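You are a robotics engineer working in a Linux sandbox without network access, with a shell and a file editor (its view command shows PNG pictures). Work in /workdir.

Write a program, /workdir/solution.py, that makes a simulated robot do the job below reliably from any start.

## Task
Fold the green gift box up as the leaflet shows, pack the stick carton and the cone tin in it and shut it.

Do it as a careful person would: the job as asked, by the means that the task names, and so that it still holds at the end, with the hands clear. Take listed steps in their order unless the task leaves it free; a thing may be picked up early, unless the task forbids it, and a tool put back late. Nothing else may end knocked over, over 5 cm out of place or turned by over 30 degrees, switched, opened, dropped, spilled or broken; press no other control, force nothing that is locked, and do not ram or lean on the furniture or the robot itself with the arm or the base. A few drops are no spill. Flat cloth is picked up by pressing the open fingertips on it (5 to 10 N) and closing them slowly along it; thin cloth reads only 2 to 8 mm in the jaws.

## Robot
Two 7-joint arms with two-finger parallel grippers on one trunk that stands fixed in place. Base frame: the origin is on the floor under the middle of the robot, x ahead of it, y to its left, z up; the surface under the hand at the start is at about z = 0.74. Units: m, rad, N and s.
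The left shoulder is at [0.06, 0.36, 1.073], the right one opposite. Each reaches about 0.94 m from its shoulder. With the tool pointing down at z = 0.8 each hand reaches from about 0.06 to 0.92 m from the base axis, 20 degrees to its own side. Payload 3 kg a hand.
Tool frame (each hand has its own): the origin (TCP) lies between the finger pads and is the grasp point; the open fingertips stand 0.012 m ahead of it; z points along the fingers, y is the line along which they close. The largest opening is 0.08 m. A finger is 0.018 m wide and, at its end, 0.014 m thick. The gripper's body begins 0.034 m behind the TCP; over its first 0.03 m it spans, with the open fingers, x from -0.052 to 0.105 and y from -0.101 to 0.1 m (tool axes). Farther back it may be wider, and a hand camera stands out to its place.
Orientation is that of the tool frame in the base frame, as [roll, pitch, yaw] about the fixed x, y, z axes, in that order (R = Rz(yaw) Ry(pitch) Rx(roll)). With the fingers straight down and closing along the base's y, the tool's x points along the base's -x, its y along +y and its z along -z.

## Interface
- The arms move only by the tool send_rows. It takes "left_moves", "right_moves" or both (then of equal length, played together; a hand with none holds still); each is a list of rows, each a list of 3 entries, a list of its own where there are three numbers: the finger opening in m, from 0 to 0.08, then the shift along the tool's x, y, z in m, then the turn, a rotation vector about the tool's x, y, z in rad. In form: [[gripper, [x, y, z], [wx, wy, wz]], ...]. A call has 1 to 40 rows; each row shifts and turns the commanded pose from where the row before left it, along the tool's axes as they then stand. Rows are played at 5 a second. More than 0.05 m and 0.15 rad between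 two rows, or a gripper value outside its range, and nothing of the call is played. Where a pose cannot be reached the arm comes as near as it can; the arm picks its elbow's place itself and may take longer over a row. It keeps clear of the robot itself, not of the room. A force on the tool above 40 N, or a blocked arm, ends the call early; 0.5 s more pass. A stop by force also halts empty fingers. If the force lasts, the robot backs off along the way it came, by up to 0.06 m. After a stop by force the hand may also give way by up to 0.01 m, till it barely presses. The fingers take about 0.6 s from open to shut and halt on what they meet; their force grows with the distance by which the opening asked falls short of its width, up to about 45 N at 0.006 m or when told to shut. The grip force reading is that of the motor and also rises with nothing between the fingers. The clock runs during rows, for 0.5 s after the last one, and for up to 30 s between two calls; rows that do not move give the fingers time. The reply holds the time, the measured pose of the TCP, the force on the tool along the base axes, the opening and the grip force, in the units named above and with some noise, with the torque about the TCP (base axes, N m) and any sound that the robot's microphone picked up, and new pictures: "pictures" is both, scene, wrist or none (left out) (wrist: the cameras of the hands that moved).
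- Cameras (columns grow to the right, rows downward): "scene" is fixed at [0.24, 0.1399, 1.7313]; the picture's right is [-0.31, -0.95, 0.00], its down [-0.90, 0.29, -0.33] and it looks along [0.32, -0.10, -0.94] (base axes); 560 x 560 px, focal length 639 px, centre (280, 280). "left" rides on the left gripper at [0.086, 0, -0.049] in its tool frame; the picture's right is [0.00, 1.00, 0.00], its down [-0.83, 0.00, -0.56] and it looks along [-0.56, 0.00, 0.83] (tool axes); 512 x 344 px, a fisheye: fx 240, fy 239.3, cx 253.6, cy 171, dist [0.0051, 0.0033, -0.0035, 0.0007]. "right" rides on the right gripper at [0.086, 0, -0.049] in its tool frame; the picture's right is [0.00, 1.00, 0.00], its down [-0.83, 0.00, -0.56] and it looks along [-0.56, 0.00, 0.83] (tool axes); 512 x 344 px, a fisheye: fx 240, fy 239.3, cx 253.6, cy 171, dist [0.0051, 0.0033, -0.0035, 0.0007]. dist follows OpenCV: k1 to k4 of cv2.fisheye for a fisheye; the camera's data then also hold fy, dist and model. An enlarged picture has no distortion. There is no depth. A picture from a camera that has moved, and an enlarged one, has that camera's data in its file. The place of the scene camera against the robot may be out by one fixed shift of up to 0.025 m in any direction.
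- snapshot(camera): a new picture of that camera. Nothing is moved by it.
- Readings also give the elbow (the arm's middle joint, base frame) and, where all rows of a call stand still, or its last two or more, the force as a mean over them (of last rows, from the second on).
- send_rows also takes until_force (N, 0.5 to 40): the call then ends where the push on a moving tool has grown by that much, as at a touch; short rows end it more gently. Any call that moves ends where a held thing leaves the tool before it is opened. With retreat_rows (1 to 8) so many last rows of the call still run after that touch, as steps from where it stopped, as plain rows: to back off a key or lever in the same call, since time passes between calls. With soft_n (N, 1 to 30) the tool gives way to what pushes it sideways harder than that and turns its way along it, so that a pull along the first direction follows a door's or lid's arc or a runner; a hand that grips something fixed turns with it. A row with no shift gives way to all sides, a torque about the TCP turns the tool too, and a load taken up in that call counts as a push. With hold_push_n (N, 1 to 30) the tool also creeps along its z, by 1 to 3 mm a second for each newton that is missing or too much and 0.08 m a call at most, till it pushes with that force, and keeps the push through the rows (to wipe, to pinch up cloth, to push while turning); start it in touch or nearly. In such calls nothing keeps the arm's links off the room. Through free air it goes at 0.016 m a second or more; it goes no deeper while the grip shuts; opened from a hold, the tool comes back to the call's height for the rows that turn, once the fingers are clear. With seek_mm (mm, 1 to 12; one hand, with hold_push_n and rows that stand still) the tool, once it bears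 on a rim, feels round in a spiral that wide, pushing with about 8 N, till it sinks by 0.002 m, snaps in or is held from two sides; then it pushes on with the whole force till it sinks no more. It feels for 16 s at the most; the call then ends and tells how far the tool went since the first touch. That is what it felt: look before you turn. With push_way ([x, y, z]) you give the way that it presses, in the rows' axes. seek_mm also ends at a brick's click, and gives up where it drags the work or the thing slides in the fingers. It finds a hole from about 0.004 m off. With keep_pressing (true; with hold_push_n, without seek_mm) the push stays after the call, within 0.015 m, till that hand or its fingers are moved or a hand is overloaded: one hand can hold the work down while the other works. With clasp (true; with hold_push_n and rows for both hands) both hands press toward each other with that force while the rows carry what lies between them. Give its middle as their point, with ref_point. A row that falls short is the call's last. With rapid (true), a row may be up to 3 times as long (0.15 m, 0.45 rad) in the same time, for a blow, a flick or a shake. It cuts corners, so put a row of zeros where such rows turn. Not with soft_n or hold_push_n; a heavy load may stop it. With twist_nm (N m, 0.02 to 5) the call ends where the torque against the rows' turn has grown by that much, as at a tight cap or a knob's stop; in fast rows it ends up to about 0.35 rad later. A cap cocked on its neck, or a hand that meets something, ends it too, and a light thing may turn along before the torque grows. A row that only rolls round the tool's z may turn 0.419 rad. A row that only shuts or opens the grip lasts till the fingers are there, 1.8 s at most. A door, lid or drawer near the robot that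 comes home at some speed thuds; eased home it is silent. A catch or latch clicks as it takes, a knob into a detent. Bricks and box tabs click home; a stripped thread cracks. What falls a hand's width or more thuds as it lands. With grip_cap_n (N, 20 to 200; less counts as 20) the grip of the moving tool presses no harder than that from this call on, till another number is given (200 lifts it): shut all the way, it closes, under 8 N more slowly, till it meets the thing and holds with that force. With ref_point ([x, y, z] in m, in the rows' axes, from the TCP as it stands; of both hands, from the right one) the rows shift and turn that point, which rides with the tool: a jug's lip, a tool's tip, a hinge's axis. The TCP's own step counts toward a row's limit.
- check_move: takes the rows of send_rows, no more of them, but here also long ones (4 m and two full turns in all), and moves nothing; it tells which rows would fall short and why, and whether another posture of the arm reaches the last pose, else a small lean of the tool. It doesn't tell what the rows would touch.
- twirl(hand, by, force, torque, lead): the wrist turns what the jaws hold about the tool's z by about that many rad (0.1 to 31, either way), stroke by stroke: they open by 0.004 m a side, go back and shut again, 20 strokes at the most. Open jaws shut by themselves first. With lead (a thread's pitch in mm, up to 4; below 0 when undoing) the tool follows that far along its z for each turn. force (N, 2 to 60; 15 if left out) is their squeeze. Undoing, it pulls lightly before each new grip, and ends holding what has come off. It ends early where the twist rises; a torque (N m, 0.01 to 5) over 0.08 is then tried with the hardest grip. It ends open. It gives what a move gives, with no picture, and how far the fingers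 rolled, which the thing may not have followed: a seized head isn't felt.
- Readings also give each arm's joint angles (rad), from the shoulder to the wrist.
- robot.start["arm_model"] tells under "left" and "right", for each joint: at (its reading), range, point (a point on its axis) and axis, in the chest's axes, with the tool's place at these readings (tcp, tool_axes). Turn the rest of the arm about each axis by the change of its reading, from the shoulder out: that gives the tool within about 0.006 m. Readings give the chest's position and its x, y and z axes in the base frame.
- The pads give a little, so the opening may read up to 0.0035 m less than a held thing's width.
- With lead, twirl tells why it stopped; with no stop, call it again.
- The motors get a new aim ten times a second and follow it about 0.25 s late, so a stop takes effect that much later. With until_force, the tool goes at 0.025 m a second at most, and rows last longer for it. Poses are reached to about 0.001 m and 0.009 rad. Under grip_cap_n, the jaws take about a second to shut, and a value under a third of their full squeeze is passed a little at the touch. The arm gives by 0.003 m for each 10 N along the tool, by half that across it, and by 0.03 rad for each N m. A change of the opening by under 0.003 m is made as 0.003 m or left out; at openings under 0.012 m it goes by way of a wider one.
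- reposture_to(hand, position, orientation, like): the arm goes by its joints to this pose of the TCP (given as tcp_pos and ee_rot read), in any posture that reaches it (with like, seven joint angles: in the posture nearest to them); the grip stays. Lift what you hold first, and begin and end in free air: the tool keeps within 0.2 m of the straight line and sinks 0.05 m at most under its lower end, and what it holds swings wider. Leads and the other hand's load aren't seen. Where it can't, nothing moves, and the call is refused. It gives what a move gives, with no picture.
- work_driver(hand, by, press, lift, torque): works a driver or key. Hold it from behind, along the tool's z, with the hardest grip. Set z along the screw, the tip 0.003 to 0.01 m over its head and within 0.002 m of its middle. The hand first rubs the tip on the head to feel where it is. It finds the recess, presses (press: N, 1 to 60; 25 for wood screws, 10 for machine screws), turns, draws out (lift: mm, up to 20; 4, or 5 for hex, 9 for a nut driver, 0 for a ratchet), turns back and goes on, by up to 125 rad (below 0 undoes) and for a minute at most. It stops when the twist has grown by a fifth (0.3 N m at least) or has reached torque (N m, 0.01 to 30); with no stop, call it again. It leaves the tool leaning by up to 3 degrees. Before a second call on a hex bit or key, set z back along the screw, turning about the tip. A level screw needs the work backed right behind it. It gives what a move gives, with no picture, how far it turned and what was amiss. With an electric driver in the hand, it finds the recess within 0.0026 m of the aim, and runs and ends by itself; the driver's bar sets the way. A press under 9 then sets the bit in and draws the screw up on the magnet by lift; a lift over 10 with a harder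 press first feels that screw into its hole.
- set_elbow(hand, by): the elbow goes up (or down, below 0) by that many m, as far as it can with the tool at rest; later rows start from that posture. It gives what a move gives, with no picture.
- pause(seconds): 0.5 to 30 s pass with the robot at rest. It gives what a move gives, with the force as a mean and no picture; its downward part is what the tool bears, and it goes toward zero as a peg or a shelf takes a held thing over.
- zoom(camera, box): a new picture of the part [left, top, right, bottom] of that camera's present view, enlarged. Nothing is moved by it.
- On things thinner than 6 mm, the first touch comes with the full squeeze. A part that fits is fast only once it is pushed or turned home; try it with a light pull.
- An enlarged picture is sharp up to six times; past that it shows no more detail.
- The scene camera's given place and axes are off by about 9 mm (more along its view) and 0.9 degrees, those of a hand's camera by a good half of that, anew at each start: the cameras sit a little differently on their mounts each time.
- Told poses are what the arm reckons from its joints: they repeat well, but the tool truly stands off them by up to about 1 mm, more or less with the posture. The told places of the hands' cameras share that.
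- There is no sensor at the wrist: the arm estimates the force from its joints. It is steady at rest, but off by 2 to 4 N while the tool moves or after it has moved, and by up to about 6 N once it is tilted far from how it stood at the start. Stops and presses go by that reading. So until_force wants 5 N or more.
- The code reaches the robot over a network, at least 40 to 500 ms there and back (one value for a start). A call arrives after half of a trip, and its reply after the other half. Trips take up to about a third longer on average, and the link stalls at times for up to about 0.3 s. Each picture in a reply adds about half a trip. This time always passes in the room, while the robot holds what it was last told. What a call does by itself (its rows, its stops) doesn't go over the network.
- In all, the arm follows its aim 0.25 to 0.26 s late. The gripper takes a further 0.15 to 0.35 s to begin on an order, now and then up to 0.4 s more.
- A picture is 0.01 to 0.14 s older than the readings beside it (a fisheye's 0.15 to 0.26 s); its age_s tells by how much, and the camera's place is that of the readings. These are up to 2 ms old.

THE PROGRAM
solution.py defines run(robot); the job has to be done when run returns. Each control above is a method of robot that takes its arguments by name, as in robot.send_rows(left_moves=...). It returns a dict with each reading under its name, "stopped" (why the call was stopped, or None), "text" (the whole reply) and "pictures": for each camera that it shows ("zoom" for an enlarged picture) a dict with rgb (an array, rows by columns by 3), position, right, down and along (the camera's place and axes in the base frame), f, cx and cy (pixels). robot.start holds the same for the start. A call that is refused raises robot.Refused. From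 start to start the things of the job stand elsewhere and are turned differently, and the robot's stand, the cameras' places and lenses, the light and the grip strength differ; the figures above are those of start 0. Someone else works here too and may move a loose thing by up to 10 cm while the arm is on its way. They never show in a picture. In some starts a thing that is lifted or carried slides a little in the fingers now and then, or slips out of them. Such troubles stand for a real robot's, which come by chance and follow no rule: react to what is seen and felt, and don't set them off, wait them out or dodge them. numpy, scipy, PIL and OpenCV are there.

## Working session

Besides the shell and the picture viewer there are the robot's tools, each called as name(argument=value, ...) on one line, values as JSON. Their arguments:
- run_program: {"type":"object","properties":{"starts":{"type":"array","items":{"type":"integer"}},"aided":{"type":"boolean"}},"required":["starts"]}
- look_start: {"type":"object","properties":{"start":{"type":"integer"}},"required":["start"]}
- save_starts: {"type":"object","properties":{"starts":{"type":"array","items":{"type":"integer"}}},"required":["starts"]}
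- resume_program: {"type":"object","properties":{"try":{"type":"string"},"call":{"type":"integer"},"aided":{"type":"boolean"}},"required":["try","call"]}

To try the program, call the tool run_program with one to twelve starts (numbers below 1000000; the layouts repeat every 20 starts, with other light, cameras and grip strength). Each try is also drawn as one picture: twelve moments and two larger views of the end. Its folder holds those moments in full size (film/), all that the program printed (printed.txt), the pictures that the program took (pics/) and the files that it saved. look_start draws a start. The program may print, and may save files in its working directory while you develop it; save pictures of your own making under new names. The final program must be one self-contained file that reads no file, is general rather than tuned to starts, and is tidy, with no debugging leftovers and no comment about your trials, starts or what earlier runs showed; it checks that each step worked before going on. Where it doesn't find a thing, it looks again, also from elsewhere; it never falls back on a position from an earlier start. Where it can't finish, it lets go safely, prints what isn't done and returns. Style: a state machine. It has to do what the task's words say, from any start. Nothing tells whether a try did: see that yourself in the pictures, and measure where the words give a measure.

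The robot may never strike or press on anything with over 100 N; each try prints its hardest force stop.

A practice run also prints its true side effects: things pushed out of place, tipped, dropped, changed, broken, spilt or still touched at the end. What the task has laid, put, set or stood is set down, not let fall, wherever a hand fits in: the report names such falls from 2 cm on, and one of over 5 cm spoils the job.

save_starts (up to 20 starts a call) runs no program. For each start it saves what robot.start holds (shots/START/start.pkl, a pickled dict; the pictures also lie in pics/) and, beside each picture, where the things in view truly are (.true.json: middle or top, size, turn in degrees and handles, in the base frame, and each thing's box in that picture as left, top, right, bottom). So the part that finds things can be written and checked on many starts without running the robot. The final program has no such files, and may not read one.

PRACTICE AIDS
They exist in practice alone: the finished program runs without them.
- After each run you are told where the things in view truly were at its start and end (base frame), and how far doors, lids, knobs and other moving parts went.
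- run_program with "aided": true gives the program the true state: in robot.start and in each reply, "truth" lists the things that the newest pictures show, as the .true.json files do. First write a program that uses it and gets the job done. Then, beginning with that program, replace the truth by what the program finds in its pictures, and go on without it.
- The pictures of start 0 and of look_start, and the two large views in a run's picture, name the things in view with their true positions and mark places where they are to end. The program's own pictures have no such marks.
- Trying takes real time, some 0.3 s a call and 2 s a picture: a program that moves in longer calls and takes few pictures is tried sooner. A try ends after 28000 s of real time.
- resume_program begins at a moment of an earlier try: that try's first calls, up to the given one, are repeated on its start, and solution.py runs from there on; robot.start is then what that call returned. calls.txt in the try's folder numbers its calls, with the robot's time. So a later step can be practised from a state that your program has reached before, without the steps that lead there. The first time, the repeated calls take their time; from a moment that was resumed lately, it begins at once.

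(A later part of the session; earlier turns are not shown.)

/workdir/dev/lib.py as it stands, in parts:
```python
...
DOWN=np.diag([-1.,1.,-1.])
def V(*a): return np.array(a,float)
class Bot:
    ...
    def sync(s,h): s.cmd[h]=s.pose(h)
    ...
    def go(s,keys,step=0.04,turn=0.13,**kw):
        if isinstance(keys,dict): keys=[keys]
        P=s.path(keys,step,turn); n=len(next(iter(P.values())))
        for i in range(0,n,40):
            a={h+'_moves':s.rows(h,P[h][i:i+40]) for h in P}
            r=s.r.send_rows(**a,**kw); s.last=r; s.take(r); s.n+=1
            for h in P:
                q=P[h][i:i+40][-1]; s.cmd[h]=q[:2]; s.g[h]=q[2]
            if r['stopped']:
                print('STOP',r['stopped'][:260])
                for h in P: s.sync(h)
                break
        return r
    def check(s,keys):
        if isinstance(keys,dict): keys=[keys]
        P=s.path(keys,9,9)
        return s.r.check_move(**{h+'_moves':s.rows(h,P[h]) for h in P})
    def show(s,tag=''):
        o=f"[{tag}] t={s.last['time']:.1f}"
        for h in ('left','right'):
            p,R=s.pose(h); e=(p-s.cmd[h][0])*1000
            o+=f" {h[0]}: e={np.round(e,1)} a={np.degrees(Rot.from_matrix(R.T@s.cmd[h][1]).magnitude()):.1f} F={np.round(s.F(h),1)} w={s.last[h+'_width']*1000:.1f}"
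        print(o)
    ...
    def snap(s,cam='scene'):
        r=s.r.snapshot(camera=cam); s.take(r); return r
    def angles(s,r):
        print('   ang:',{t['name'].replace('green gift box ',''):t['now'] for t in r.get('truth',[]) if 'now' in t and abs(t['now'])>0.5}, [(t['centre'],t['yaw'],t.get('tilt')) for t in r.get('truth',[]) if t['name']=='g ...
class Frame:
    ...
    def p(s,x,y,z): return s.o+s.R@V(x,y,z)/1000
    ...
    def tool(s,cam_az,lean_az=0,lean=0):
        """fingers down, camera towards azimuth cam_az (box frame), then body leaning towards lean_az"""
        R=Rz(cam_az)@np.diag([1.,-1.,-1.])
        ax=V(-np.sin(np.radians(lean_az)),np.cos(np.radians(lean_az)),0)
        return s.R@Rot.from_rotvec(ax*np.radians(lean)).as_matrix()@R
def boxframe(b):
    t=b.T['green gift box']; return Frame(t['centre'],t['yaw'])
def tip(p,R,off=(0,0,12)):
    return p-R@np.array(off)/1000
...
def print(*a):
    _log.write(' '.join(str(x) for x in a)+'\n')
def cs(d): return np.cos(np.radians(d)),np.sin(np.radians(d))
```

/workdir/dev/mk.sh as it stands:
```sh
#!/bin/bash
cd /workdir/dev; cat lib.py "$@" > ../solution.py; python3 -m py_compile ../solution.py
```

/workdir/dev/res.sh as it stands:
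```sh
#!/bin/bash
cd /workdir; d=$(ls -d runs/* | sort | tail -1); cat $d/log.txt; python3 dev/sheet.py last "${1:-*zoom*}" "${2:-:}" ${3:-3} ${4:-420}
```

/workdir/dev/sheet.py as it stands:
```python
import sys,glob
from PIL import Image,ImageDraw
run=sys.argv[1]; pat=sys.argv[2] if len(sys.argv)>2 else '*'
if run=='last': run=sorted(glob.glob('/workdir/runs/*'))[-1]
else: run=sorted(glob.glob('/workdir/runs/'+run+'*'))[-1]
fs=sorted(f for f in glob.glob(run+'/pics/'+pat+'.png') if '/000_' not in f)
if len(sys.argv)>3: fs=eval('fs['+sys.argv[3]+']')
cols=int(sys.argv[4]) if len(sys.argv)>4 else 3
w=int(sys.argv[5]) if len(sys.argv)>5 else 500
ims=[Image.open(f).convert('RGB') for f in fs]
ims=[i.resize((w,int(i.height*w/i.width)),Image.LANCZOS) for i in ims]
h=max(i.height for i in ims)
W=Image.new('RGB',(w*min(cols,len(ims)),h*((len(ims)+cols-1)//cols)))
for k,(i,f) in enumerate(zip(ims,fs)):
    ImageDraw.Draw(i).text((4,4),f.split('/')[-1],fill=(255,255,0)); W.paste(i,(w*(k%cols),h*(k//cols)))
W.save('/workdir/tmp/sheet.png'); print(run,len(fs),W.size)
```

View /workdir/tmp/sheet.png

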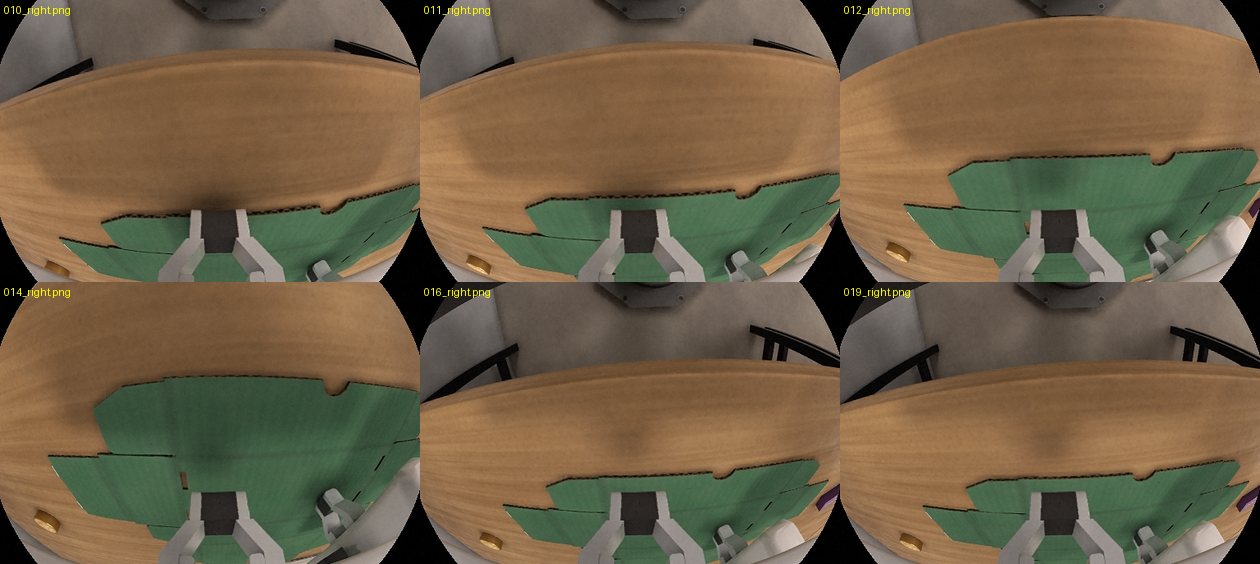

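```bash
cd /workdir/dev; cat > e3.py <<'EOF'
def run(robot):
    b=Bot(robot); B=boxframe(b)
    RL=B.tool(-270,120,20)
    RL=B.tool(180,135,25)
    X0=30
    pl=lambda z: tip(B.p(X0,35,z),RL,(0,0,12))
    b.go([{'left':(pl(100),RL,0.0),'right':(B.p(85,-140,120),B.tool(-90),0.0)},{'left':(pl(11),)}]); b.show('above')
    r=b.go({'left':(None,),'n':10},hold_push_n=18,keep_pressing=True); b.show('pin')
    RR=B.tool(-90); off=(-9,0,12); g=0.0
    pr=lambda y,z: tip(B.p(X0,y,z),RR,off)
    b.go([{'right':(pr(-125,40),RR,g)},{'right':(pr(-122,5),RR,g)},{'right':(pr(-120,0.3),),'n':3}]); b.show('low')
    for y in (-117,-116,-115,-114):
        b.go({'right':(pr(y,0.3),),'n':2}); b.show(f'touch {y}')
    for a0,a1 in [(0,8),(8,20),(20,45),(45,90)]:
        r0=lambda a: 57.5-min(a,20)*0.05
        r=b.go([{'right':(pr(-56.5-r0(a)*cs(a)[0],0.3+min(r0(a)*cs(a)[1],45)),)} for a in np.linspace(a0,a1,6)]+[{'right':(None,),'n':2}],pictures='wrist'); b.show(f'arc{a1}')
        b.angles(r)
    b.go({'right':(pr(-140,45),)}); b.show('off')
    b.angles(b.snap('right'))
    robot.pause(seconds=10)
    b.angles(b.snap('right'))
EOF
./mk.sh e3.py
```

```text
(no output)
```

run_program(starts=[4], aided=true)

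```text
start 4: the program ran to its end; ended at 32 s after 15 calls; force stops 0; side effects: gift mailer is still touched; picture: runs/008_start4/film.png
truly, at the start (base frame, m): green gift box middle [0.448, -0.044, 0.741], turned -95.0 degrees; stick carton middle [0.468, 0.299, 0.749], turned -74.0 degrees; green gift box inside top [0.452, -0.044, 0.743], turned -95.0 degrees; cone tin middle [0.533, -0.411, 0.749], turned -62.0 degrees; green gift box left back ear middle [0.545, 0.078, 0.741], turned to 0.0 degrees (shut 90.0, open 0.0); green gift box left lid wing middle [0.631, 0.061, 0.741], turned to 0.0 degrees (shut 90.0, open 0.0); green gift box left wall top middle [0.463, 0.128, 0.741], turned to 0.0 degrees (shut 90.0, open 0.0); green gift box left inner wall middle [0.465, 0.161, 0.741], turned to 0.0 degrees (shut 90.0, open 0.0); green gift box left outer wall middle [0.46, 0.094, 0.741], turned to 0.0 degrees (shut 90.0, open 0.0); green gift box right back ear middle [0.523, -0.181, 0.742], turned to -0.0 degrees (shut 90.0, open 0.0); green gift box back wall middle [0.535, -0.051, 0.741], turned to 0.0 degrees (shut 90.0, open 0.0); green gift box lid middle [0.62, -0.058, 0.742], turned to -0.0 degrees (shut 90.0, open 0.0); green gift box right inner wall middle [0.431, -0.249, 0.741], turned to 0.0 degrees (shut 90.0, open 0.0); green gift box right wall top middle [0.434, -0.216, 0.741], turned to 0.0 degrees (shut 90.0, open 0.0); green gift box right outer wall middle [0.437, -0.183, 0.741], turned to -0.0 degrees (shut 90.0, open 0.0); green gift box right lid wing middle [0.611, -0.177, 0.742], turned to 0.0 degrees (shut 90.0, open 0.0)
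truly, at the end (base frame, m): green gift box middle [0.45, -0.047, 0.741], turned -95.0 degrees; stick carton middle [0.468, 0.299, 0.749], turned -74.0 degrees; green gift box inside top [0.454, -0.047, 0.743], turned -95.0 degrees; cone tin middle [0.533, -0.411, 0.749], turned -62.0 degrees; green gift box back wall middle [0.537, -0.054, 0.741], turned to 0.0 degrees (shut 90.0, open 0.0); green gift box right back ear middle [0.525, -0.184, 0.742], turned to 0.0 degrees (shut 90.0, open 0.0); green gift box front wall middle [0.364, -0.04, 0.748], turned to 12.2 degrees (shut 90.0, open 0.0); green gift box right outer wall middle [0.438, -0.185, 0.742], turned to 0.4 degrees (shut 90.0, open 0.0); green gift box lid middle [0.622, -0.061, 0.742], turned to 0.0 degrees (shut 90.0, open 0.0); green gift box right wall top middle [0.436, -0.219, 0.742], turned to -0.0 degrees (shut 90.0, open 0.0); green gift box right front ear middle [0.355, -0.169, 0.748], turned to 0.0 degrees (shut 90.0, open 0.0); green gift box right lid wing middle [0.613, -0.181, 0.742], turned to 0.0 degrees (shut 90.0, open 0.0); green gift box left back ear middle [0.547, 0.075, 0.742], turned to 0.0 degrees (shut 90.0, open 0.0); green gift box left outer wall middle [0.462, 0.092, 0.742], turned to 0.3 degrees (shut 90.0, open 0.0); green gift box right inner wall middle [0.433, -0.252, 0.742], turned to -0.0 degrees (shut 90.0, open 0.0); green gift box left front ear middle [0.376, 0.09, 0.748], turned to -0.0 degrees (shut 90.0, open 0.0)
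truly, parts that move: green gift box left back ear turns from 90 (shut) to 0 (open) degrees: 0 at the start, 0 to 0 on the way, 0 at the end; green gift box left lid wing turns from 90 (shut) to 0 (open) degrees: 0 at the start, 0 to 0 on the way, 0 at the end; green gift box left wall top turns from 90 (shut) to 0 (open) degrees: 0 at the start, 0 to 0 on the way, 0 at the end; green gift box left inner wall turns from 90 (shut) to 0 (open) degrees: 0 at the start, 0 to 0 on the way, 0 at the end; green gift box left outer wall turns from 90 (shut) to 0 (open) degrees: 0 at the start, 0 to 0.7 on the way, 0.3 at the end; green gift box right back ear turns from 90 (shut) to 0 (open) degrees: -0 at the start, -0 to -0 on the way, 0 at the end; green gift box back wall turns from 90 (shut) to 0 (open) degrees: 0 at the start, 0 to 3.3 on the way, 0 at the end; green gift box lid turns from 90 (shut) to 0 (open) degrees: -0 at the start, -0 to -0 on the way, 0 at the end
```

```bash
/workdir/dev/res.sh '*' : 3 420
```

```text
[above] t=4.0 l: e=[-0.2 -0.1  0.2] a=0.1 F=[ 0.1 -0.4  2.1] w=0.0 r: e=[-0.2  0.3  0.3] a=0.2 F=[ 0.8 -0.4  0.1] w=0.0
[pin] t=6.5 l: e=[-0.3 -2.2 -4.3] a=0.6 F=[ 1.4  6.9 17.7] w=0.0 r: e=[-0.2  0.4  0.3] a=0.2 F=[ 1.  -0.4  0.2] w=0.0
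[low] t=8.5 l: e=[-0.5 -2.6 -4.3] a=0.6 F=[ 0.2  5.7 17.4] w=0.0 r: e=[0.3 0.4 0. ] a=0.1 F=[ 0.7 -0.2  0.6] w=0.0
[touch -117] t=9.5 l: e=[-0.5 -2.6 -4.3] a=0.6 F=[-0.2  5.6 18. ] w=0.0 r: e=[-0.3 -0.1 -0.2] a=0.1 F=[-1.5  0.5 -1.8] w=0.0
[touch -116] t=10.4 l: e=[-0.5 -2.6 -4.3] a=0.6 F=[-0.1  5.6 17.9] w=0.0 r: e=[-1.2 -0.  -0.2] a=0.2 F=[-3.5  0.7 -1.4] w=0.0
[touch -115] t=11.4 l: e=[-0.4 -2.7 -4.3] a=0.6 F=[ 0.   5.5 17.8] w=0.0 r: e=[-2.1  0.2 -0.2] a=0.1 F=[-5.1 -0.7 -1. ] w=0.0
[touch -114] t=12.3 l: e=[-0.5 -2.7 -4.4] a=0.6 F=[ 0.3  5.2 17.5] w=0.0 r: e=[-3.   0.3 -0.2] a=0.2 F=[-6.5  0.7 -0.6] w=0.0
[arc8] t=14.5 l: e=[-0.  -3.1 -4.4] a=0.6 F=[ 1.6  3.6 17.1] w=0.0 r: e=[-3.   0.2 -1.3] a=0.3 F=[-8.4  0.1 -3.6] w=0.0
   ang: {'front wall': 3.9, 'back wall': 0.8} [([0.449, -0.046, 0.742], -95.0, 1)]
[arc20] t=16.7 l: e=[ 0.8 -3.5 -3.5] a=0.7 F=[ 3.6  2.3 17.5] w=0.0 r: e=[-4.4 -0.3 -1.3] a=0.4 F=[-9.6  0.6 -2.5] w=0.0
   ang: {'front wall': 7.4, 'back wall': 3.3} [([0.45, -0.047, 0.745], -95.0, 3)]
[arc45] t=18.8 l: e=[ 3.2 -3.8 -4.2] a=1.1 F=[10.6 -0.3 14.6] w=0.0 r: e=[-3.1 -0.1 -0.7] a=0.3 F=[-7.6  0.8 -0.3] w=0.0
   ang: {'front wall': 36.2, 'right outer wall': 0.8, 'left outer wall': 0.7} [([0.452, -0.047, 0.742], -95.0, 0)]
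[arc90] t=19.8 l: e=[ 1.3 -3.7 -4.4] a=0.9 F=[ 6.3  1.7 16.4] w=0.0 r: e=[-39.8   3.7  -5.1] a=0.2 F=[-0.2  0.6 -1.2] w=0.0
   ang: {'front wall': 12.2} [([0.451, -0.047, 0.741], -95.0, 0)]
[off] t=21.0 l: e=[ 0.8 -3.7 -4.4] a=0.9 F=[ 5.5  1.6 16.3] w=0.0 r: e=[-40.4   3.3  -4.6] a=0.3 F=[ 2.1 -0.3 -1.7] w=0.0
   ang: {'front wall': 12.2} [([0.45, -0.047, 0.741], -95.0, 0)]
   ang: {'front wall': 12.2} [([0.45, -0.047, 0.741], -95.0, 0)]
/workdir/runs/008_start4 6 (1260, 564)
```

View /workdir/tmp/sheet.png

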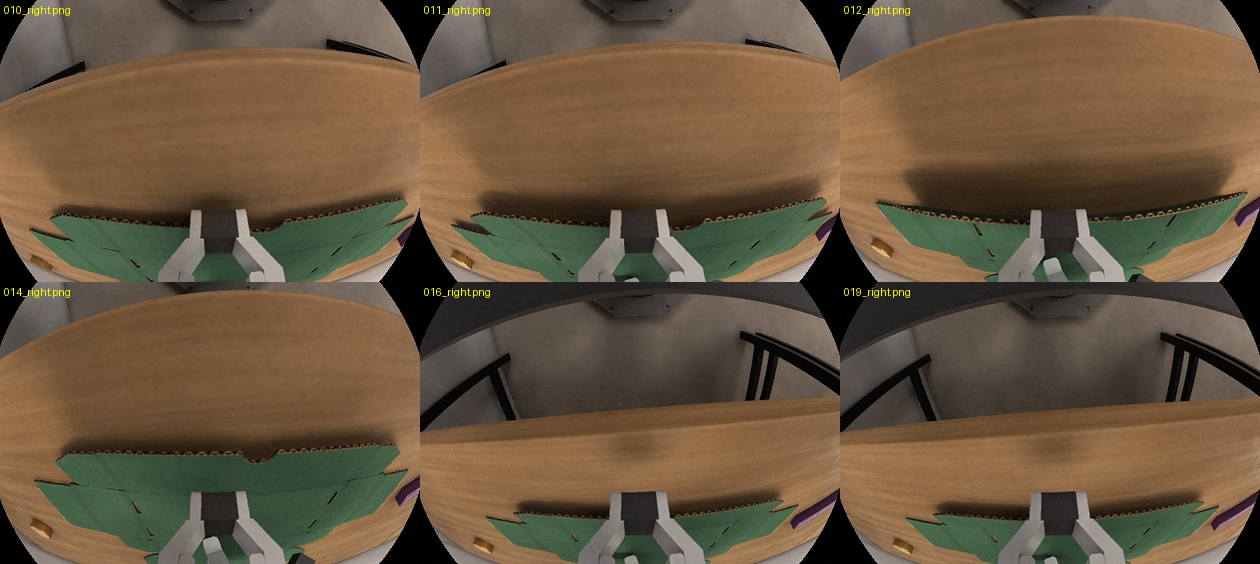

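```bash
cd /workdir/dev; python3 - <<'EOF'
s=open('lib.py').read()
s=s.replace("""            if r['stopped']:
                print('STOP',r['stopped'][:260])
                for h in P: s.sync(h)
                break
""","""            ex=s.notes(r)
            if ex: print('NOTE',ex[:400])
            if r['stopped'] or 'short' in ex or 'ended' in ex:
                for h in P: s.sync(h)
                break
""")
s=s.replace("    def check(s,keys):","""    def notes(s,r):
        return ' | '.join(l for l in r['text'].split('\\n') if l and not l.startswith(('time:','left_','right_','chest','left joints allow','right joints allow')) and 'picture' not in l[:12])
    def check(s,keys):""")
open('lib.py','w').write(s)
EOF
cat > e3.py <<'EOF'
def run(robot):
    b=Bot(robot); B=boxframe(b)
    RL=B.tool(90,90,15)
    X0=-30
    pl=lambda z: tip(B.p(X0,40,z),RL,(9,0,12))
    b.go([{'left':(pl(150),B.tool(180),0.08),'right':(B.p(120,-140,120),B.tool(-90),0.0)},{'left':(pl(100),RL,0.08)},{'left':(pl(6),)}]); b.show('above')
    r=b.go({'left':(None,),'n':10},hold_push_n=20,keep_pressing=True); b.show('pin')
    RR=B.tool(-90); off=(-9,0,12); g=0.0
    X1=20
    pr=lambda y,z,R=RR: tip(B.p(X1,y,z),R,off)
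    b.go([{'right':(pr(-125,40),RR,g)},{'right':(pr(-122,5),RR,g)},{'right':(pr(-120,0.3),),'n':3}]); b.show('low')
    b.go({'right':(pr(-114,0.3),),'n':4}); b.show(f'touch')
    r0=57
    r=b.go([{'right':(pr(-56.5-r0*cs(a)[0],0.3+r0*cs(a)[1]),)} for a in np.linspace(0,45,12)]+[{'right':(None,),'n':2}],pictures='wrist'); b.show(f'arc'); b.angles(r)
    R2=B.tool(-90,-90,20)
    b.go({'right':(pr(-135,45),)}); b.angles(b.snap('right'))
    X1=70
    b.go([{'right':(pr(-135,20,R2),R2)},{'right':(pr(-135,8,R2),R2)}]); b.angles(b.snap('right'))
    b.go([{'right':(pr(-114,8,R2),R2)},{'right':(pr(-102,25,R2),R2),'n':4}]); b.angles(b.snap('right'))
    for A in (60,90,110,130,150):
        r0=48
        r=b.go([{'right':(pr(-56.5-r0*cs(a)[0]-1.5*cs(a)[1],1.5-1.5*cs(a)[0]+r0*cs(a)[1],R2),)} for a in np.linspace(A-30,A,6)]+[{'right':(None,),'n':3}],pictures='wrist'); b.show(f'arc{A}')
        b.angles(r)
        a=max(A-70,25)
        r=b.go([{'right':(pr(-56.5-r0*cs(a)[0]-1.5*cs(a)[1],1.5-1.5*cs(a)[0]+r0*cs(a)[1],R2),)} for a in np.linspace(A,a,6)]+[{'right':(None,),'n':3}],pictures='wrist'); b.show(f'back')
        b.angles(r)
    b.go({'right':(pr(-140,45,R2),)}); b.show('off')
    b.angles(b.snap('right'))
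    robot.pause(seconds=20)
    b.angles(b.snap('right'))
EOF
./mk.sh e3.py
```

```text
(no output)
```

run_program(starts=[4], aided=true)

```text
start 4: the program ran to its end; ended at 66 s after 25 calls; force stops 0; side effects: gift mailer is still touched; picture: runs/009_start4/film.png
truly, at the start (base frame, m): green gift box middle [0.448, -0.044, 0.741], turned -95.0 degrees; stick carton middle [0.468, 0.299, 0.749], turned -74.0 degrees; green gift box inside top [0.452, -0.044, 0.743], turned -95.0 degrees; cone tin middle [0.533, -0.411, 0.749], turned -62.0 degrees; green gift box left back ear middle [0.545, 0.078, 0.741], turned to 0.0 degrees (shut 90.0, open 0.0); green gift box left lid wing middle [0.631, 0.061, 0.741], turned to 0.0 degrees (shut 90.0, open 0.0); green gift box left wall top middle [0.463, 0.128, 0.741], turned to 0.0 degrees (shut 90.0, open 0.0); green gift box left inner wall middle [0.465, 0.161, 0.741], turned to 0.0 degrees (shut 90.0, open 0.0); green gift box left outer wall middle [0.46, 0.094, 0.741], turned to 0.0 degrees (shut 90.0, open 0.0); green gift box right back ear middle [0.523, -0.181, 0.742], turned to -0.0 degrees (shut 90.0, open 0.0); green gift box back wall middle [0.535, -0.051, 0.741], turned to 0.0 degrees (shut 90.0, open 0.0); green gift box lid middle [0.62, -0.058, 0.742], turned to -0.0 degrees (shut 90.0, open 0.0); green gift box right inner wall middle [0.431, -0.249, 0.741], turned to 0.0 degrees (shut 90.0, open 0.0); green gift box right wall top middle [0.434, -0.216, 0.741], turned to 0.0 degrees (shut 90.0, open 0.0); green gift box right outer wall middle [0.437, -0.183, 0.741], turned to -0.0 degrees (shut 90.0, open 0.0); green gift box right lid wing middle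 [0.611, -0.177, 0.742], turned to 0.0 degrees (shut 90.0, open 0.0)
truly, at the end (base frame, m): green gift box middle [0.45, -0.045, 0.741], turned -94.0 degrees; stick carton middle [0.468, 0.299, 0.749], turned -74.0 degrees; green gift box inside top [0.454, -0.046, 0.743], turned -94.0 degrees; cone tin middle [0.533, -0.411, 0.749], turned -62.0 degrees; green gift box back wall middle [0.537, -0.052, 0.741], turned to 0.0 degrees (shut 90.0, open 0.0); green gift box right front ear middle [0.355, -0.168, 0.742], turned to -0.0 degrees (shut 90.0, open 0.0); green gift box front wall middle [0.364, -0.039, 0.742], turned to -0.0 degrees (shut 90.0, open 0.0); green gift box left back ear middle [0.545, 0.078, 0.742], turned to 0.1 degrees (shut 90.0, open 0.0); green gift box left outer wall middle [0.461, 0.093, 0.742], turned to 0.2 degrees (shut 90.0, open 0.0); green gift box lid middle [0.622, -0.058, 0.742], turned to -0.0 degrees (shut 90.0, open 0.0); green gift box left wall top middle [0.463, 0.127, 0.742], turned to -0.0 degrees (shut 90.0, open 0.0); green gift box left front ear middle [0.374, 0.091, 0.741], turned to 0.0 degrees (shut 90.0, open 0.0); green gift box left lid wing middle [0.632, 0.061, 0.742], turned to 0.0 degrees (shut 90.0, open 0.0); green gift box right back ear middle [0.526, -0.181, 0.742], turned to 0.0 degrees (shut 90.0, open 0.0); green gift box right outer wall middle [0.44, -0.184, 0.742], turned to 0.3 degrees (shut 90.0, open 0.0); green gift box left inner wall middle [0.466, 0.16, 0.742], turned to -0.0 degrees (shut 90.0, open 0.0)
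truly, parts that move: green gift box left back ear turns from 90 (shut) to 0 (open) degrees: 0 at the start, 0 to 0.1 on the way, 0.1 at the end; green gift box left lid wing turns from 90 (shut) to 0 (open) degrees: 0 at the start, 0 to 0 on the way, 0 at the end; green gift box left wall top turns from 90 (shut) to 0 (open) degrees: 0 at the start, 0 to 0 on the way, -0 at the end; green gift box left inner wall turns from 90 (shut) to 0 (open) degrees: 0 at the start, 0 to 0 on the way, -0 at the end; green gift box left outer wall turns from 90 (shut) to 0 (open) degrees: 0 at the start, 0 to 0.2 on the way, 0.2 at the end; green gift box right back ear turns from 90 (shut) to 0 (open) degrees: -0 at the start, -0 to -0 on the way, 0 at the end; green gift box back wall turns from 90 (shut) to 0 (open) degrees: 0 at the start, 0 to 0 on the way, 0 at the end; green gift box lid turns from 90 (shut) to 0 (open) degrees: -0 at the start, -0 to -0 on the way, -0 at the end
```

```bash
/workdir/dev/res.sh '*' : 4 360
```

```text
[above] t=6.4 l: e=[-0.2 -0.7  0.2] a=0.2 F=[0.4 1.3 2.1] w=80.1 r: e=[-0.2 -0.2  0.2] a=0.2 F=[ 2.8 -0.7 -1.8] w=0.0
[pin] t=8.9 l: e=[-0.4 -0.2 -3.1] a=0.5 F=[ 1.6  4.3 19.1] w=80.1 r: e=[0.1 0.1 0.1] a=0.2 F=[ 1.5 -0.5 -1.5] w=0.0
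[low] t=11.1 l: e=[-0.4 -0.2 -3.2] a=0.5 F=[ 0.9  5.3 21.5] w=80.1 r: e=[-0.5  0.4 -0.2] a=0.0 F=[ 1.1 -1.  -1. ] w=0.0
[touch] t=12.4 l: e=[-0.3 -0.2 -3.2] a=0.5 F=[ 1.1  4.8 21.2] w=80.1 r: e=[-2.7  0.4 -0.2] a=0.3 F=[-7.5  0.7  1. ] w=0.0
NOTE right hand out of reach, approached as far as the arm can: row 12 (row 12: the arm would meet the other arm; short by 0.004 m and 0.0 rad)
[arc] t=15.4 l: e=[ 1.1 -0.8 -3. ] a=0.8 F=[ 3.9  2.9 19.6] w=80.1 r: e=[0. 0. 0.] a=0.0 F=[ 0.4 -0.6 -2.1] w=0.0
   ang: {} [([0.451, -0.045, 0.741], -94.0, 0)]
   ang: {} [([0.451, -0.045, 0.741], -94.0, 0)]
   ang: {} [([0.45, -0.045, 0.741], -94.0, 0)]
   ang: {} [([0.45, -0.045, 0.741], -94.0, 0)]
[arc60] t=22.3 l: e=[ 0.9 -0.8 -3. ] a=0.7 F=[ 3.6  2.6 19.3] w=80.1 r: e=[-0.5 -0.3 -0.3] a=0.3 F=[-0.3 -0.2 -3.9] w=0.0
   ang: {} [([0.45, -0.045, 0.741], -94.0, 0)]
[back] t=24.7 l: e=[ 0.9 -0.9 -3. ] a=0.7 F=[ 3.8  2.6 19.4] w=80.1 r: e=[-0.5 -0.4 -0.2] a=0.3 F=[2.7 2.5 0. ] w=0.0
   ang: {} [([0.45, -0.045, 0.741], -94.0, 0)]
[arc90] t=27.1 l: e=[ 0.9 -0.9 -3. ] a=0.7 F=[ 3.7  2.6 19.4] w=80.1 r: e=[-0.1 -0.2 -0.5] a=0.3 F=[ 0.8 -0.2 -3. ] w=0.0
   ang: {} [([0.45, -0.045, 0.741], -94.0, 0)]
[back] t=29.4 l: e=[ 0.9 -0.9 -3. ] a=0.7 F=[ 3.6  2.5 19.3] w=80.1 r: e=[-0.1 -0.3 -0. ] a=0.3 F=[ 0.8 -0.6 -0.7] w=0.0
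   ang: {} [([0.45, -0.045, 0.741], -94.0, 0)]
[arc110] t=32.0 l: e=[ 0.8 -0.9 -3. ] a=0.7 F=[ 3.5  2.4 19.3] w=80.1 r: e=[-1.  -0.2 -0.1] a=0.3 F=[-0.6  1.3 -3.9] w=0.0
   ang: {} [([0.45, -0.045, 0.741], -94.0, 0)]
[back] t=34.4 l: e=[ 0.8 -0.9 -3. ] a=0.7 F=[ 3.4  2.5 19.2] w=80.1 r: e=[-0.4 -0.3 -0.6] a=0.3 F=[ 1.9  0.7 -1.6] w=0.0
   ang: {} [([0.45, -0.045, 0.741], -94.0, 0)]
[arc130] t=37.0 l: e=[ 0.8 -0.9 -3. ] a=0.7 F=[ 3.4  2.5 19.3] w=80.1 r: e=[ 0.   0.3 -0.3] a=0.2 F=[-0.7  1.6 -2.4] w=0.0
   ang: {} [([0.45, -0.045, 0.741], -94.0, 0)]
[back] t=39.4 l: e=[ 0.8 -0.9 -3. ] a=0.7 F=[ 3.3  2.4 19.3] w=80.1 r: e=[ 0.  -0.6 -0. ] a=0.3 F=[ 0.7  1.5 -2.1] w=0.0
   ang: {} [([0.45, -0.045, 0.741], -94.0, 0)]
[arc150] t=42.0 l: e=[ 0.7 -1.  -3. ] a=0.7 F=[ 3.2  2.4 19.3] w=80.1 r: e=[-0.5 -0.  -0.2] a=0.2 F=[ 1.5 -0.8 -2. ] w=0.0
   ang: {} [([0.45, -0.045, 0.741], -94.0, 0)]
[back] t=44.3 l: e=[ 0.7 -1.  -3. ] a=0.6 F=[ 3.4  2.4 19.4] w=80.1 r: e=[-0.3 -0.1 -0.4] a=0.3 F=[ 1.1  0.3 -1.5] w=0.0
   ang: {} [([0.45, -0.045, 0.741], -94.0, 0)]
[off] t=45.3 l: e=[ 0.7 -1.  -3. ] a=0.6 F=[ 3.3  2.2 18.9] w=80.1 r: e=[-0.3 -0.5 -0.1] a=0.3 F=[ 1.4  0.1 -2.4] w=0.0
   ang: {} [([0.45, -0.045, 0.741], -94.0, 0)]
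   ang: {} [([0.45, -0.045, 0.741], -94.0, 0)]
/workdir/runs/009_start4 16 (1440, 964)
```

View /workdir/tmp/sheet.png

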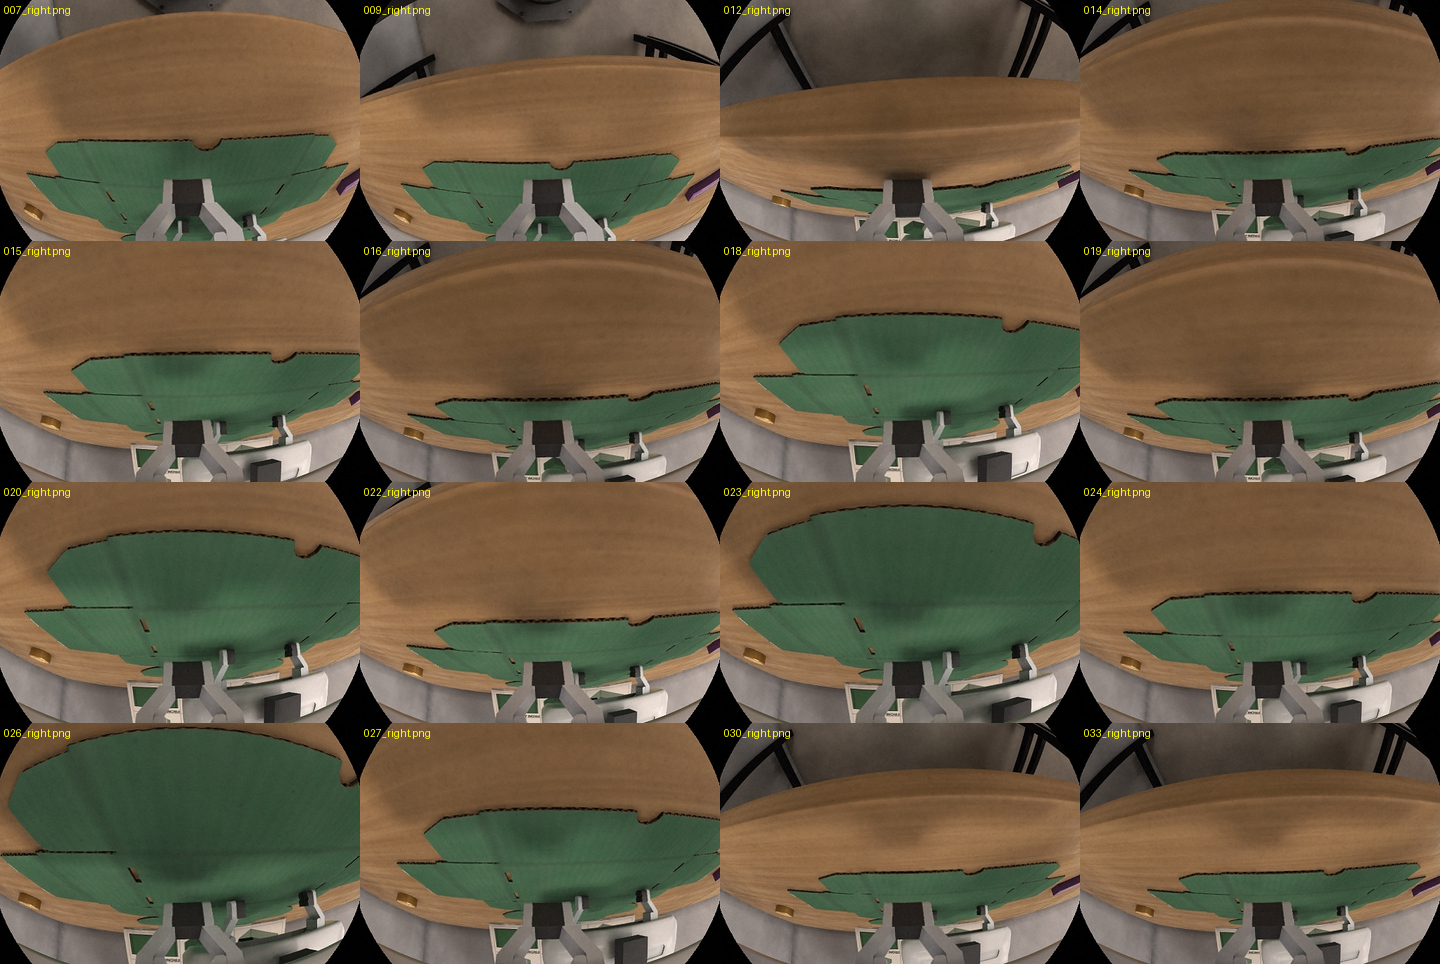

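```bash
cd /workdir; cat > dev/top.py <<'EOF'
import pickle,numpy as np,cv2
from PIL import Image,ImageDraw
def project(c,P):
    d=P-c['position']; x,y,z=d@c['right'],d@c['down'],d@c['along']
    if c.get('model')=='fisheye':
        r=np.hypot(x,y)+1e-12; t=np.arctan2(r,z); k=c['dist']; td=t*(1+k[0]*t**2+k[1]*t**4+k[2]*t**6+k[3]*t**8)
        return c['cx']+c['f']*td*x/r, c['cy']+c['fy']*td*y/r
    return c['cx']+c['f']*x/z, c['cy']+c['f']*y/z
def top(c,x0=0.2,x1=1.0,y0=-0.7,y1=0.7,s=0.004,z=0.74):
    X,Y=np.meshgrid(np.arange(x1,x0,-s),np.arange(y1,y0,-s),indexing='ij')
    u,v=project(c,np.stack([X,Y,X*0+z],-1))
    return cv2.remap(c['rgb'],u.astype('f4'),v.astype('f4'),cv2.INTER_LINEAR)
if __name__=='__main__':
    W=Image.new('RGB',(350*4,200*5))
    for i in range(20):
        d=pickle.load(open(f'shots/{i}/start.pkl','rb'))
        im=Image.fromarray(top(d['pictures']['scene'])); D=ImageDraw.Draw(im)
        for x in (0.3,0.4,0.7): D.line([(0,(1-x)/0.004),(350,(1-x)/0.004)],fill=(255,255,0) if x!=0.4 else (0,255,255))
        D.line([(175,0),(175,200)],fill=(255,255,0)); D.text((3,3),str(i),fill=(255,0,0))
        W.paste(im,(350*(i%4),200*(i//4)))
    W.save('tmp/tops.png')
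EOF
python3 dev/top.py
```

```text
(no output)
```

View /workdir/tmp/tops.png

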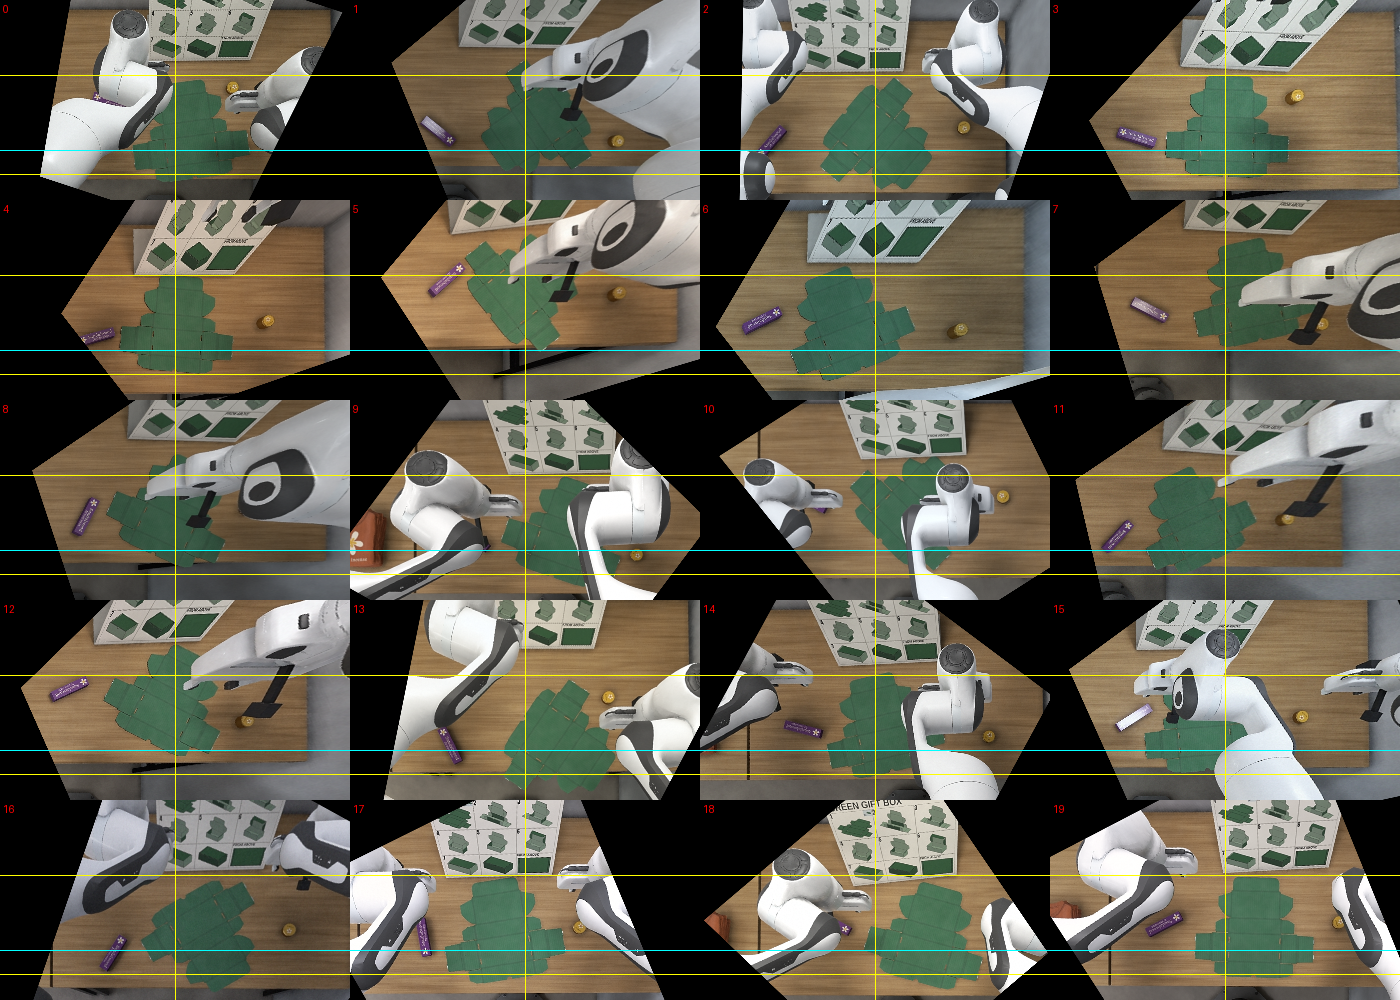

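```bash
cd /workdir/dev; cat > e4.py <<'EOF'
def run(robot):
    b=Bot(robot); B=boxframe(b)
    X0=50; YB=-25.0
    def P(phi,w,z,yb=YB):
        R=B.tool(0,90,phi)
        return (tip(B.p(X0,yb,z),R,(0,-w/2-14,12)),R,w/1000)
    b.go([{'left':(V(0.45,0.4,0.95),DOWN,0.0),'right':P(-1.5,80,100)},{'right':P(-1.5,80,8)}]); b.show('above')
    b.go({'right':P(-1.5,80,-4),'n':4}); b.show('press')
    q=P(-1.5,80,-4)
    r=b.go({'right':(q[0],q[1],0.075),'n':5},pictures='wrist'); b.show('squeeze'); print(r['right_finger_force'])
    for phis in ([0,1,2,3,4,5],[7,9,11,13,15],[18,21,24,27,30]):
        keys=[]
        for phi in phis:
            w=75 if phi<14 else 72 if phi<23 else 68
            keys.append({'right':P(phi,w,-3,YB-2)})
        r=b.go(keys+[{'right':(None,),'n':2}],pictures='wrist'); b.show(f'roll {phi}'); print(r['right_finger_force']); b.angles(r)
    r=b.go({'right':(None,None,0.08),'n':3}); 
    r=b.go({'right':P(30,80,80,YB-2)},pictures='wrist'); b.angles(r)
    r=b.go({'right':P(0,80,120,YB-2)},pictures='wrist'); b.angles(r)
EOF
./mk.sh e4.py
```

```text
(no output)
```

run_program(starts=[4], aided=true)

```text
start 4: the program ran to its end; ended at 17 s after 9 calls; force stops 1, the hardest at 40 N; side effects: none; picture: runs/010_start4/film.png
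truly, at the start (base frame, m): green gift box middle [0.448, -0.044, 0.741], turned -95.0 degrees; stick carton middle [0.468, 0.299, 0.749], turned -74.0 degrees; green gift box inside top [0.452, -0.044, 0.743], turned -95.0 degrees; cone tin middle [0.533, -0.411, 0.749], turned -62.0 degrees; green gift box left back ear middle [0.545, 0.078, 0.741], turned to 0.0 degrees (shut 90.0, open 0.0); green gift box left lid wing middle [0.631, 0.061, 0.741], turned to 0.0 degrees (shut 90.0, open 0.0); green gift box left wall top middle [0.463, 0.128, 0.741], turned to 0.0 degrees (shut 90.0, open 0.0); green gift box left inner wall middle [0.465, 0.161, 0.741], turned to 0.0 degrees (shut 90.0, open 0.0); green gift box left outer wall middle [0.46, 0.094, 0.741], turned to 0.0 degrees (shut 90.0, open 0.0); green gift box right back ear middle [0.523, -0.181, 0.742], turned to -0.0 degrees (shut 90.0, open 0.0); green gift box back wall middle [0.535, -0.051, 0.741], turned to 0.0 degrees (shut 90.0, open 0.0); green gift box lid middle [0.62, -0.058, 0.742], turned to -0.0 degrees (shut 90.0, open 0.0); green gift box right inner wall middle [0.431, -0.249, 0.741], turned to 0.0 degrees (shut 90.0, open 0.0); green gift box right wall top middle [0.434, -0.216, 0.741], turned to 0.0 degrees (shut 90.0, open 0.0); green gift box right outer wall middle [0.437, -0.183, 0.741], turned to -0.0 degrees (shut 90.0, open 0.0); green gift box right lid wing middle [0.611, -0.177, 0.742], turned to 0.0 degrees (shut 90.0, open 0.0)
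truly, at the end (base frame, m): green gift box middle [0.451, -0.043, 0.741], turned -95.0 degrees; stick carton middle [0.468, 0.299, 0.749], turned -74.0 degrees; green gift box inside top [0.455, -0.044, 0.743], turned -95.0 degrees; cone tin middle [0.533, -0.411, 0.749], turned -62.0 degrees; green gift box front wall middle [0.365, -0.036, 0.742], turned to 0.3 degrees (shut 90.0, open 0.0); green gift box right front ear middle [0.355, -0.166, 0.742], turned to 0.0 degrees (shut 90.0, open 0.0); green gift box right outer wall middle [0.44, -0.182, 0.742], turned to 0.2 degrees (shut 90.0, open 0.0); green gift box right wall top middle [0.437, -0.215, 0.742], turned to -0.0 degrees (shut 90.0, open 0.0); green gift box right inner wall middle [0.434, -0.249, 0.742], turned to -0.0 degrees (shut 90.0, open 0.0); green gift box back wall middle [0.538, -0.05, 0.741], turned to -0.0 degrees (shut 90.0, open 0.0); green gift box left front ear middle [0.376, 0.093, 0.742], turned to 0.0 degrees (shut 90.0, open 0.0); green gift box right back ear middle [0.526, -0.18, 0.742], turned to 0.0 degrees (shut 90.0, open 0.0); green gift box left outer wall middle [0.462, 0.095, 0.742], turned to 0.1 degrees (shut 90.0, open 0.0); green gift box left wall top middle [0.465, 0.129, 0.742], turned to -0.0 degrees (shut 90.0, open 0.0); green gift box left back ear middle [0.547, 0.079, 0.742], turned to 0.1 degrees (shut 90.0, open 0.0); green gift box lid middle [0.623, -0.057, 0.742], turned to 0.0 degrees (shut 90.0, open 0.0)
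truly, parts that move: green gift box left back ear turns from 90 (shut) to 0 (open) degrees: 0 at the start, 0 to 0.1 on the way, 0.1 at the end; green gift box left lid wing turns from 90 (shut) to 0 (open) degrees: 0 at the start, 0 to 0 on the way, 0 at the end; green gift box left wall top turns from 90 (shut) to 0 (open) degrees: 0 at the start, 0 to 0 on the way, -0 at the end; green gift box left inner wall turns from 90 (shut) to 0 (open) degrees: 0 at the start, 0 to 0 on the way, 0 at the end; green gift box left outer wall turns from 90 (shut) to 0 (open) degrees: 0 at the start, 0 to 0.4 on the way, 0.1 at the end; green gift box right back ear turns from 90 (shut) to 0 (open) degrees: -0 at the start, -0 to -0 on the way, 0 at the end; green gift box back wall turns from 90 (shut) to 0 (open) degrees: 0 at the start, 0 to 0 on the way, -0 at the end; green gift box lid turns from 90 (shut) to 0 (open) degrees: -0 at the start, -0 to -0 on the way, 0 at the end
```

```bash
/workdir/dev/res.sh '*' : 3 420
```

```text
[above] t=3.6 l: e=[-0.6  0.4  0.4] a=0.2 F=[ 0.1 -0.8  0.2] w=0.0 r: e=[-0.1 -0.2 -1. ] a=0.1 F=[ 0.5  0.4 -0.8] w=80.1
[press] t=4.9 l: e=[-1.   0.4  0.5] a=0.1 F=[ 0.6 -0.8  0.5] w=0.0 r: e=[-0.  -0.2  6.7] a=0.1 F=[-3.3 -4.9 19.8] w=80.1
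[squeeze] t=6.7 l: e=[-1.   0.4  0.5] a=0.1 F=[ 0.3 -0.8  0.6] w=0.0 r: e=[0.1 0.2 6.7] a=0.2 F=[-1.8 -4.4 19.6] w=75.7
2.9
[roll 5] t=8.9 l: e=[-1.   0.4  0.4] a=0.1 F=[ 0.3 -0.9  1.1] w=0.0 r: e=[-0.1  0.7  3.8] a=1.2 F=[-3.2 -4.2  9.6] w=75.3
1.3
   ang: {'front wall': 6.6} [([0.449, -0.043, 0.741], -95.0, 0)]
[roll 15] t=10.8 l: e=[-0.9  0.4  0.4] a=0.1 F=[ 0.3 -0.6  1.1] w=0.0 r: e=[0.2 0.8 3.7] a=1.0 F=[-2.2 -0.4  7.7] w=70.7
0.0
   ang: {} [([0.449, -0.043, 0.741], -95.0, 0)]
[roll 30] t=12.8 l: e=[-0.9  0.4  0.4] a=0.1 F=[ 0.4 -0.3  1. ] w=0.0 r: e=[0.3 0.5 3.5] a=1.0 F=[-4.5 -3.3  9.4] w=66.5
0.1
   ang: {} [([0.449, -0.043, 0.741], -95.0, 0)]
NOTE stops so far: 1, the hardest at 40 N | stopped in row 1 (right hand): the force on the tool passed its limit at 40 N (the readings are from after the stop); the commanded pose is now the measured one
NOTE stops so far: 1, the hardest at 40 N
   ang: {} [([0.451, -0.043, 0.741], -95.0, 0)]
NOTE stops so far: 1, the hardest at 40 N
   ang: {} [([0.451, -0.043, 0.741], -95.0, 0)]
/workdir/runs/010_start4 6 (1260, 564)
```

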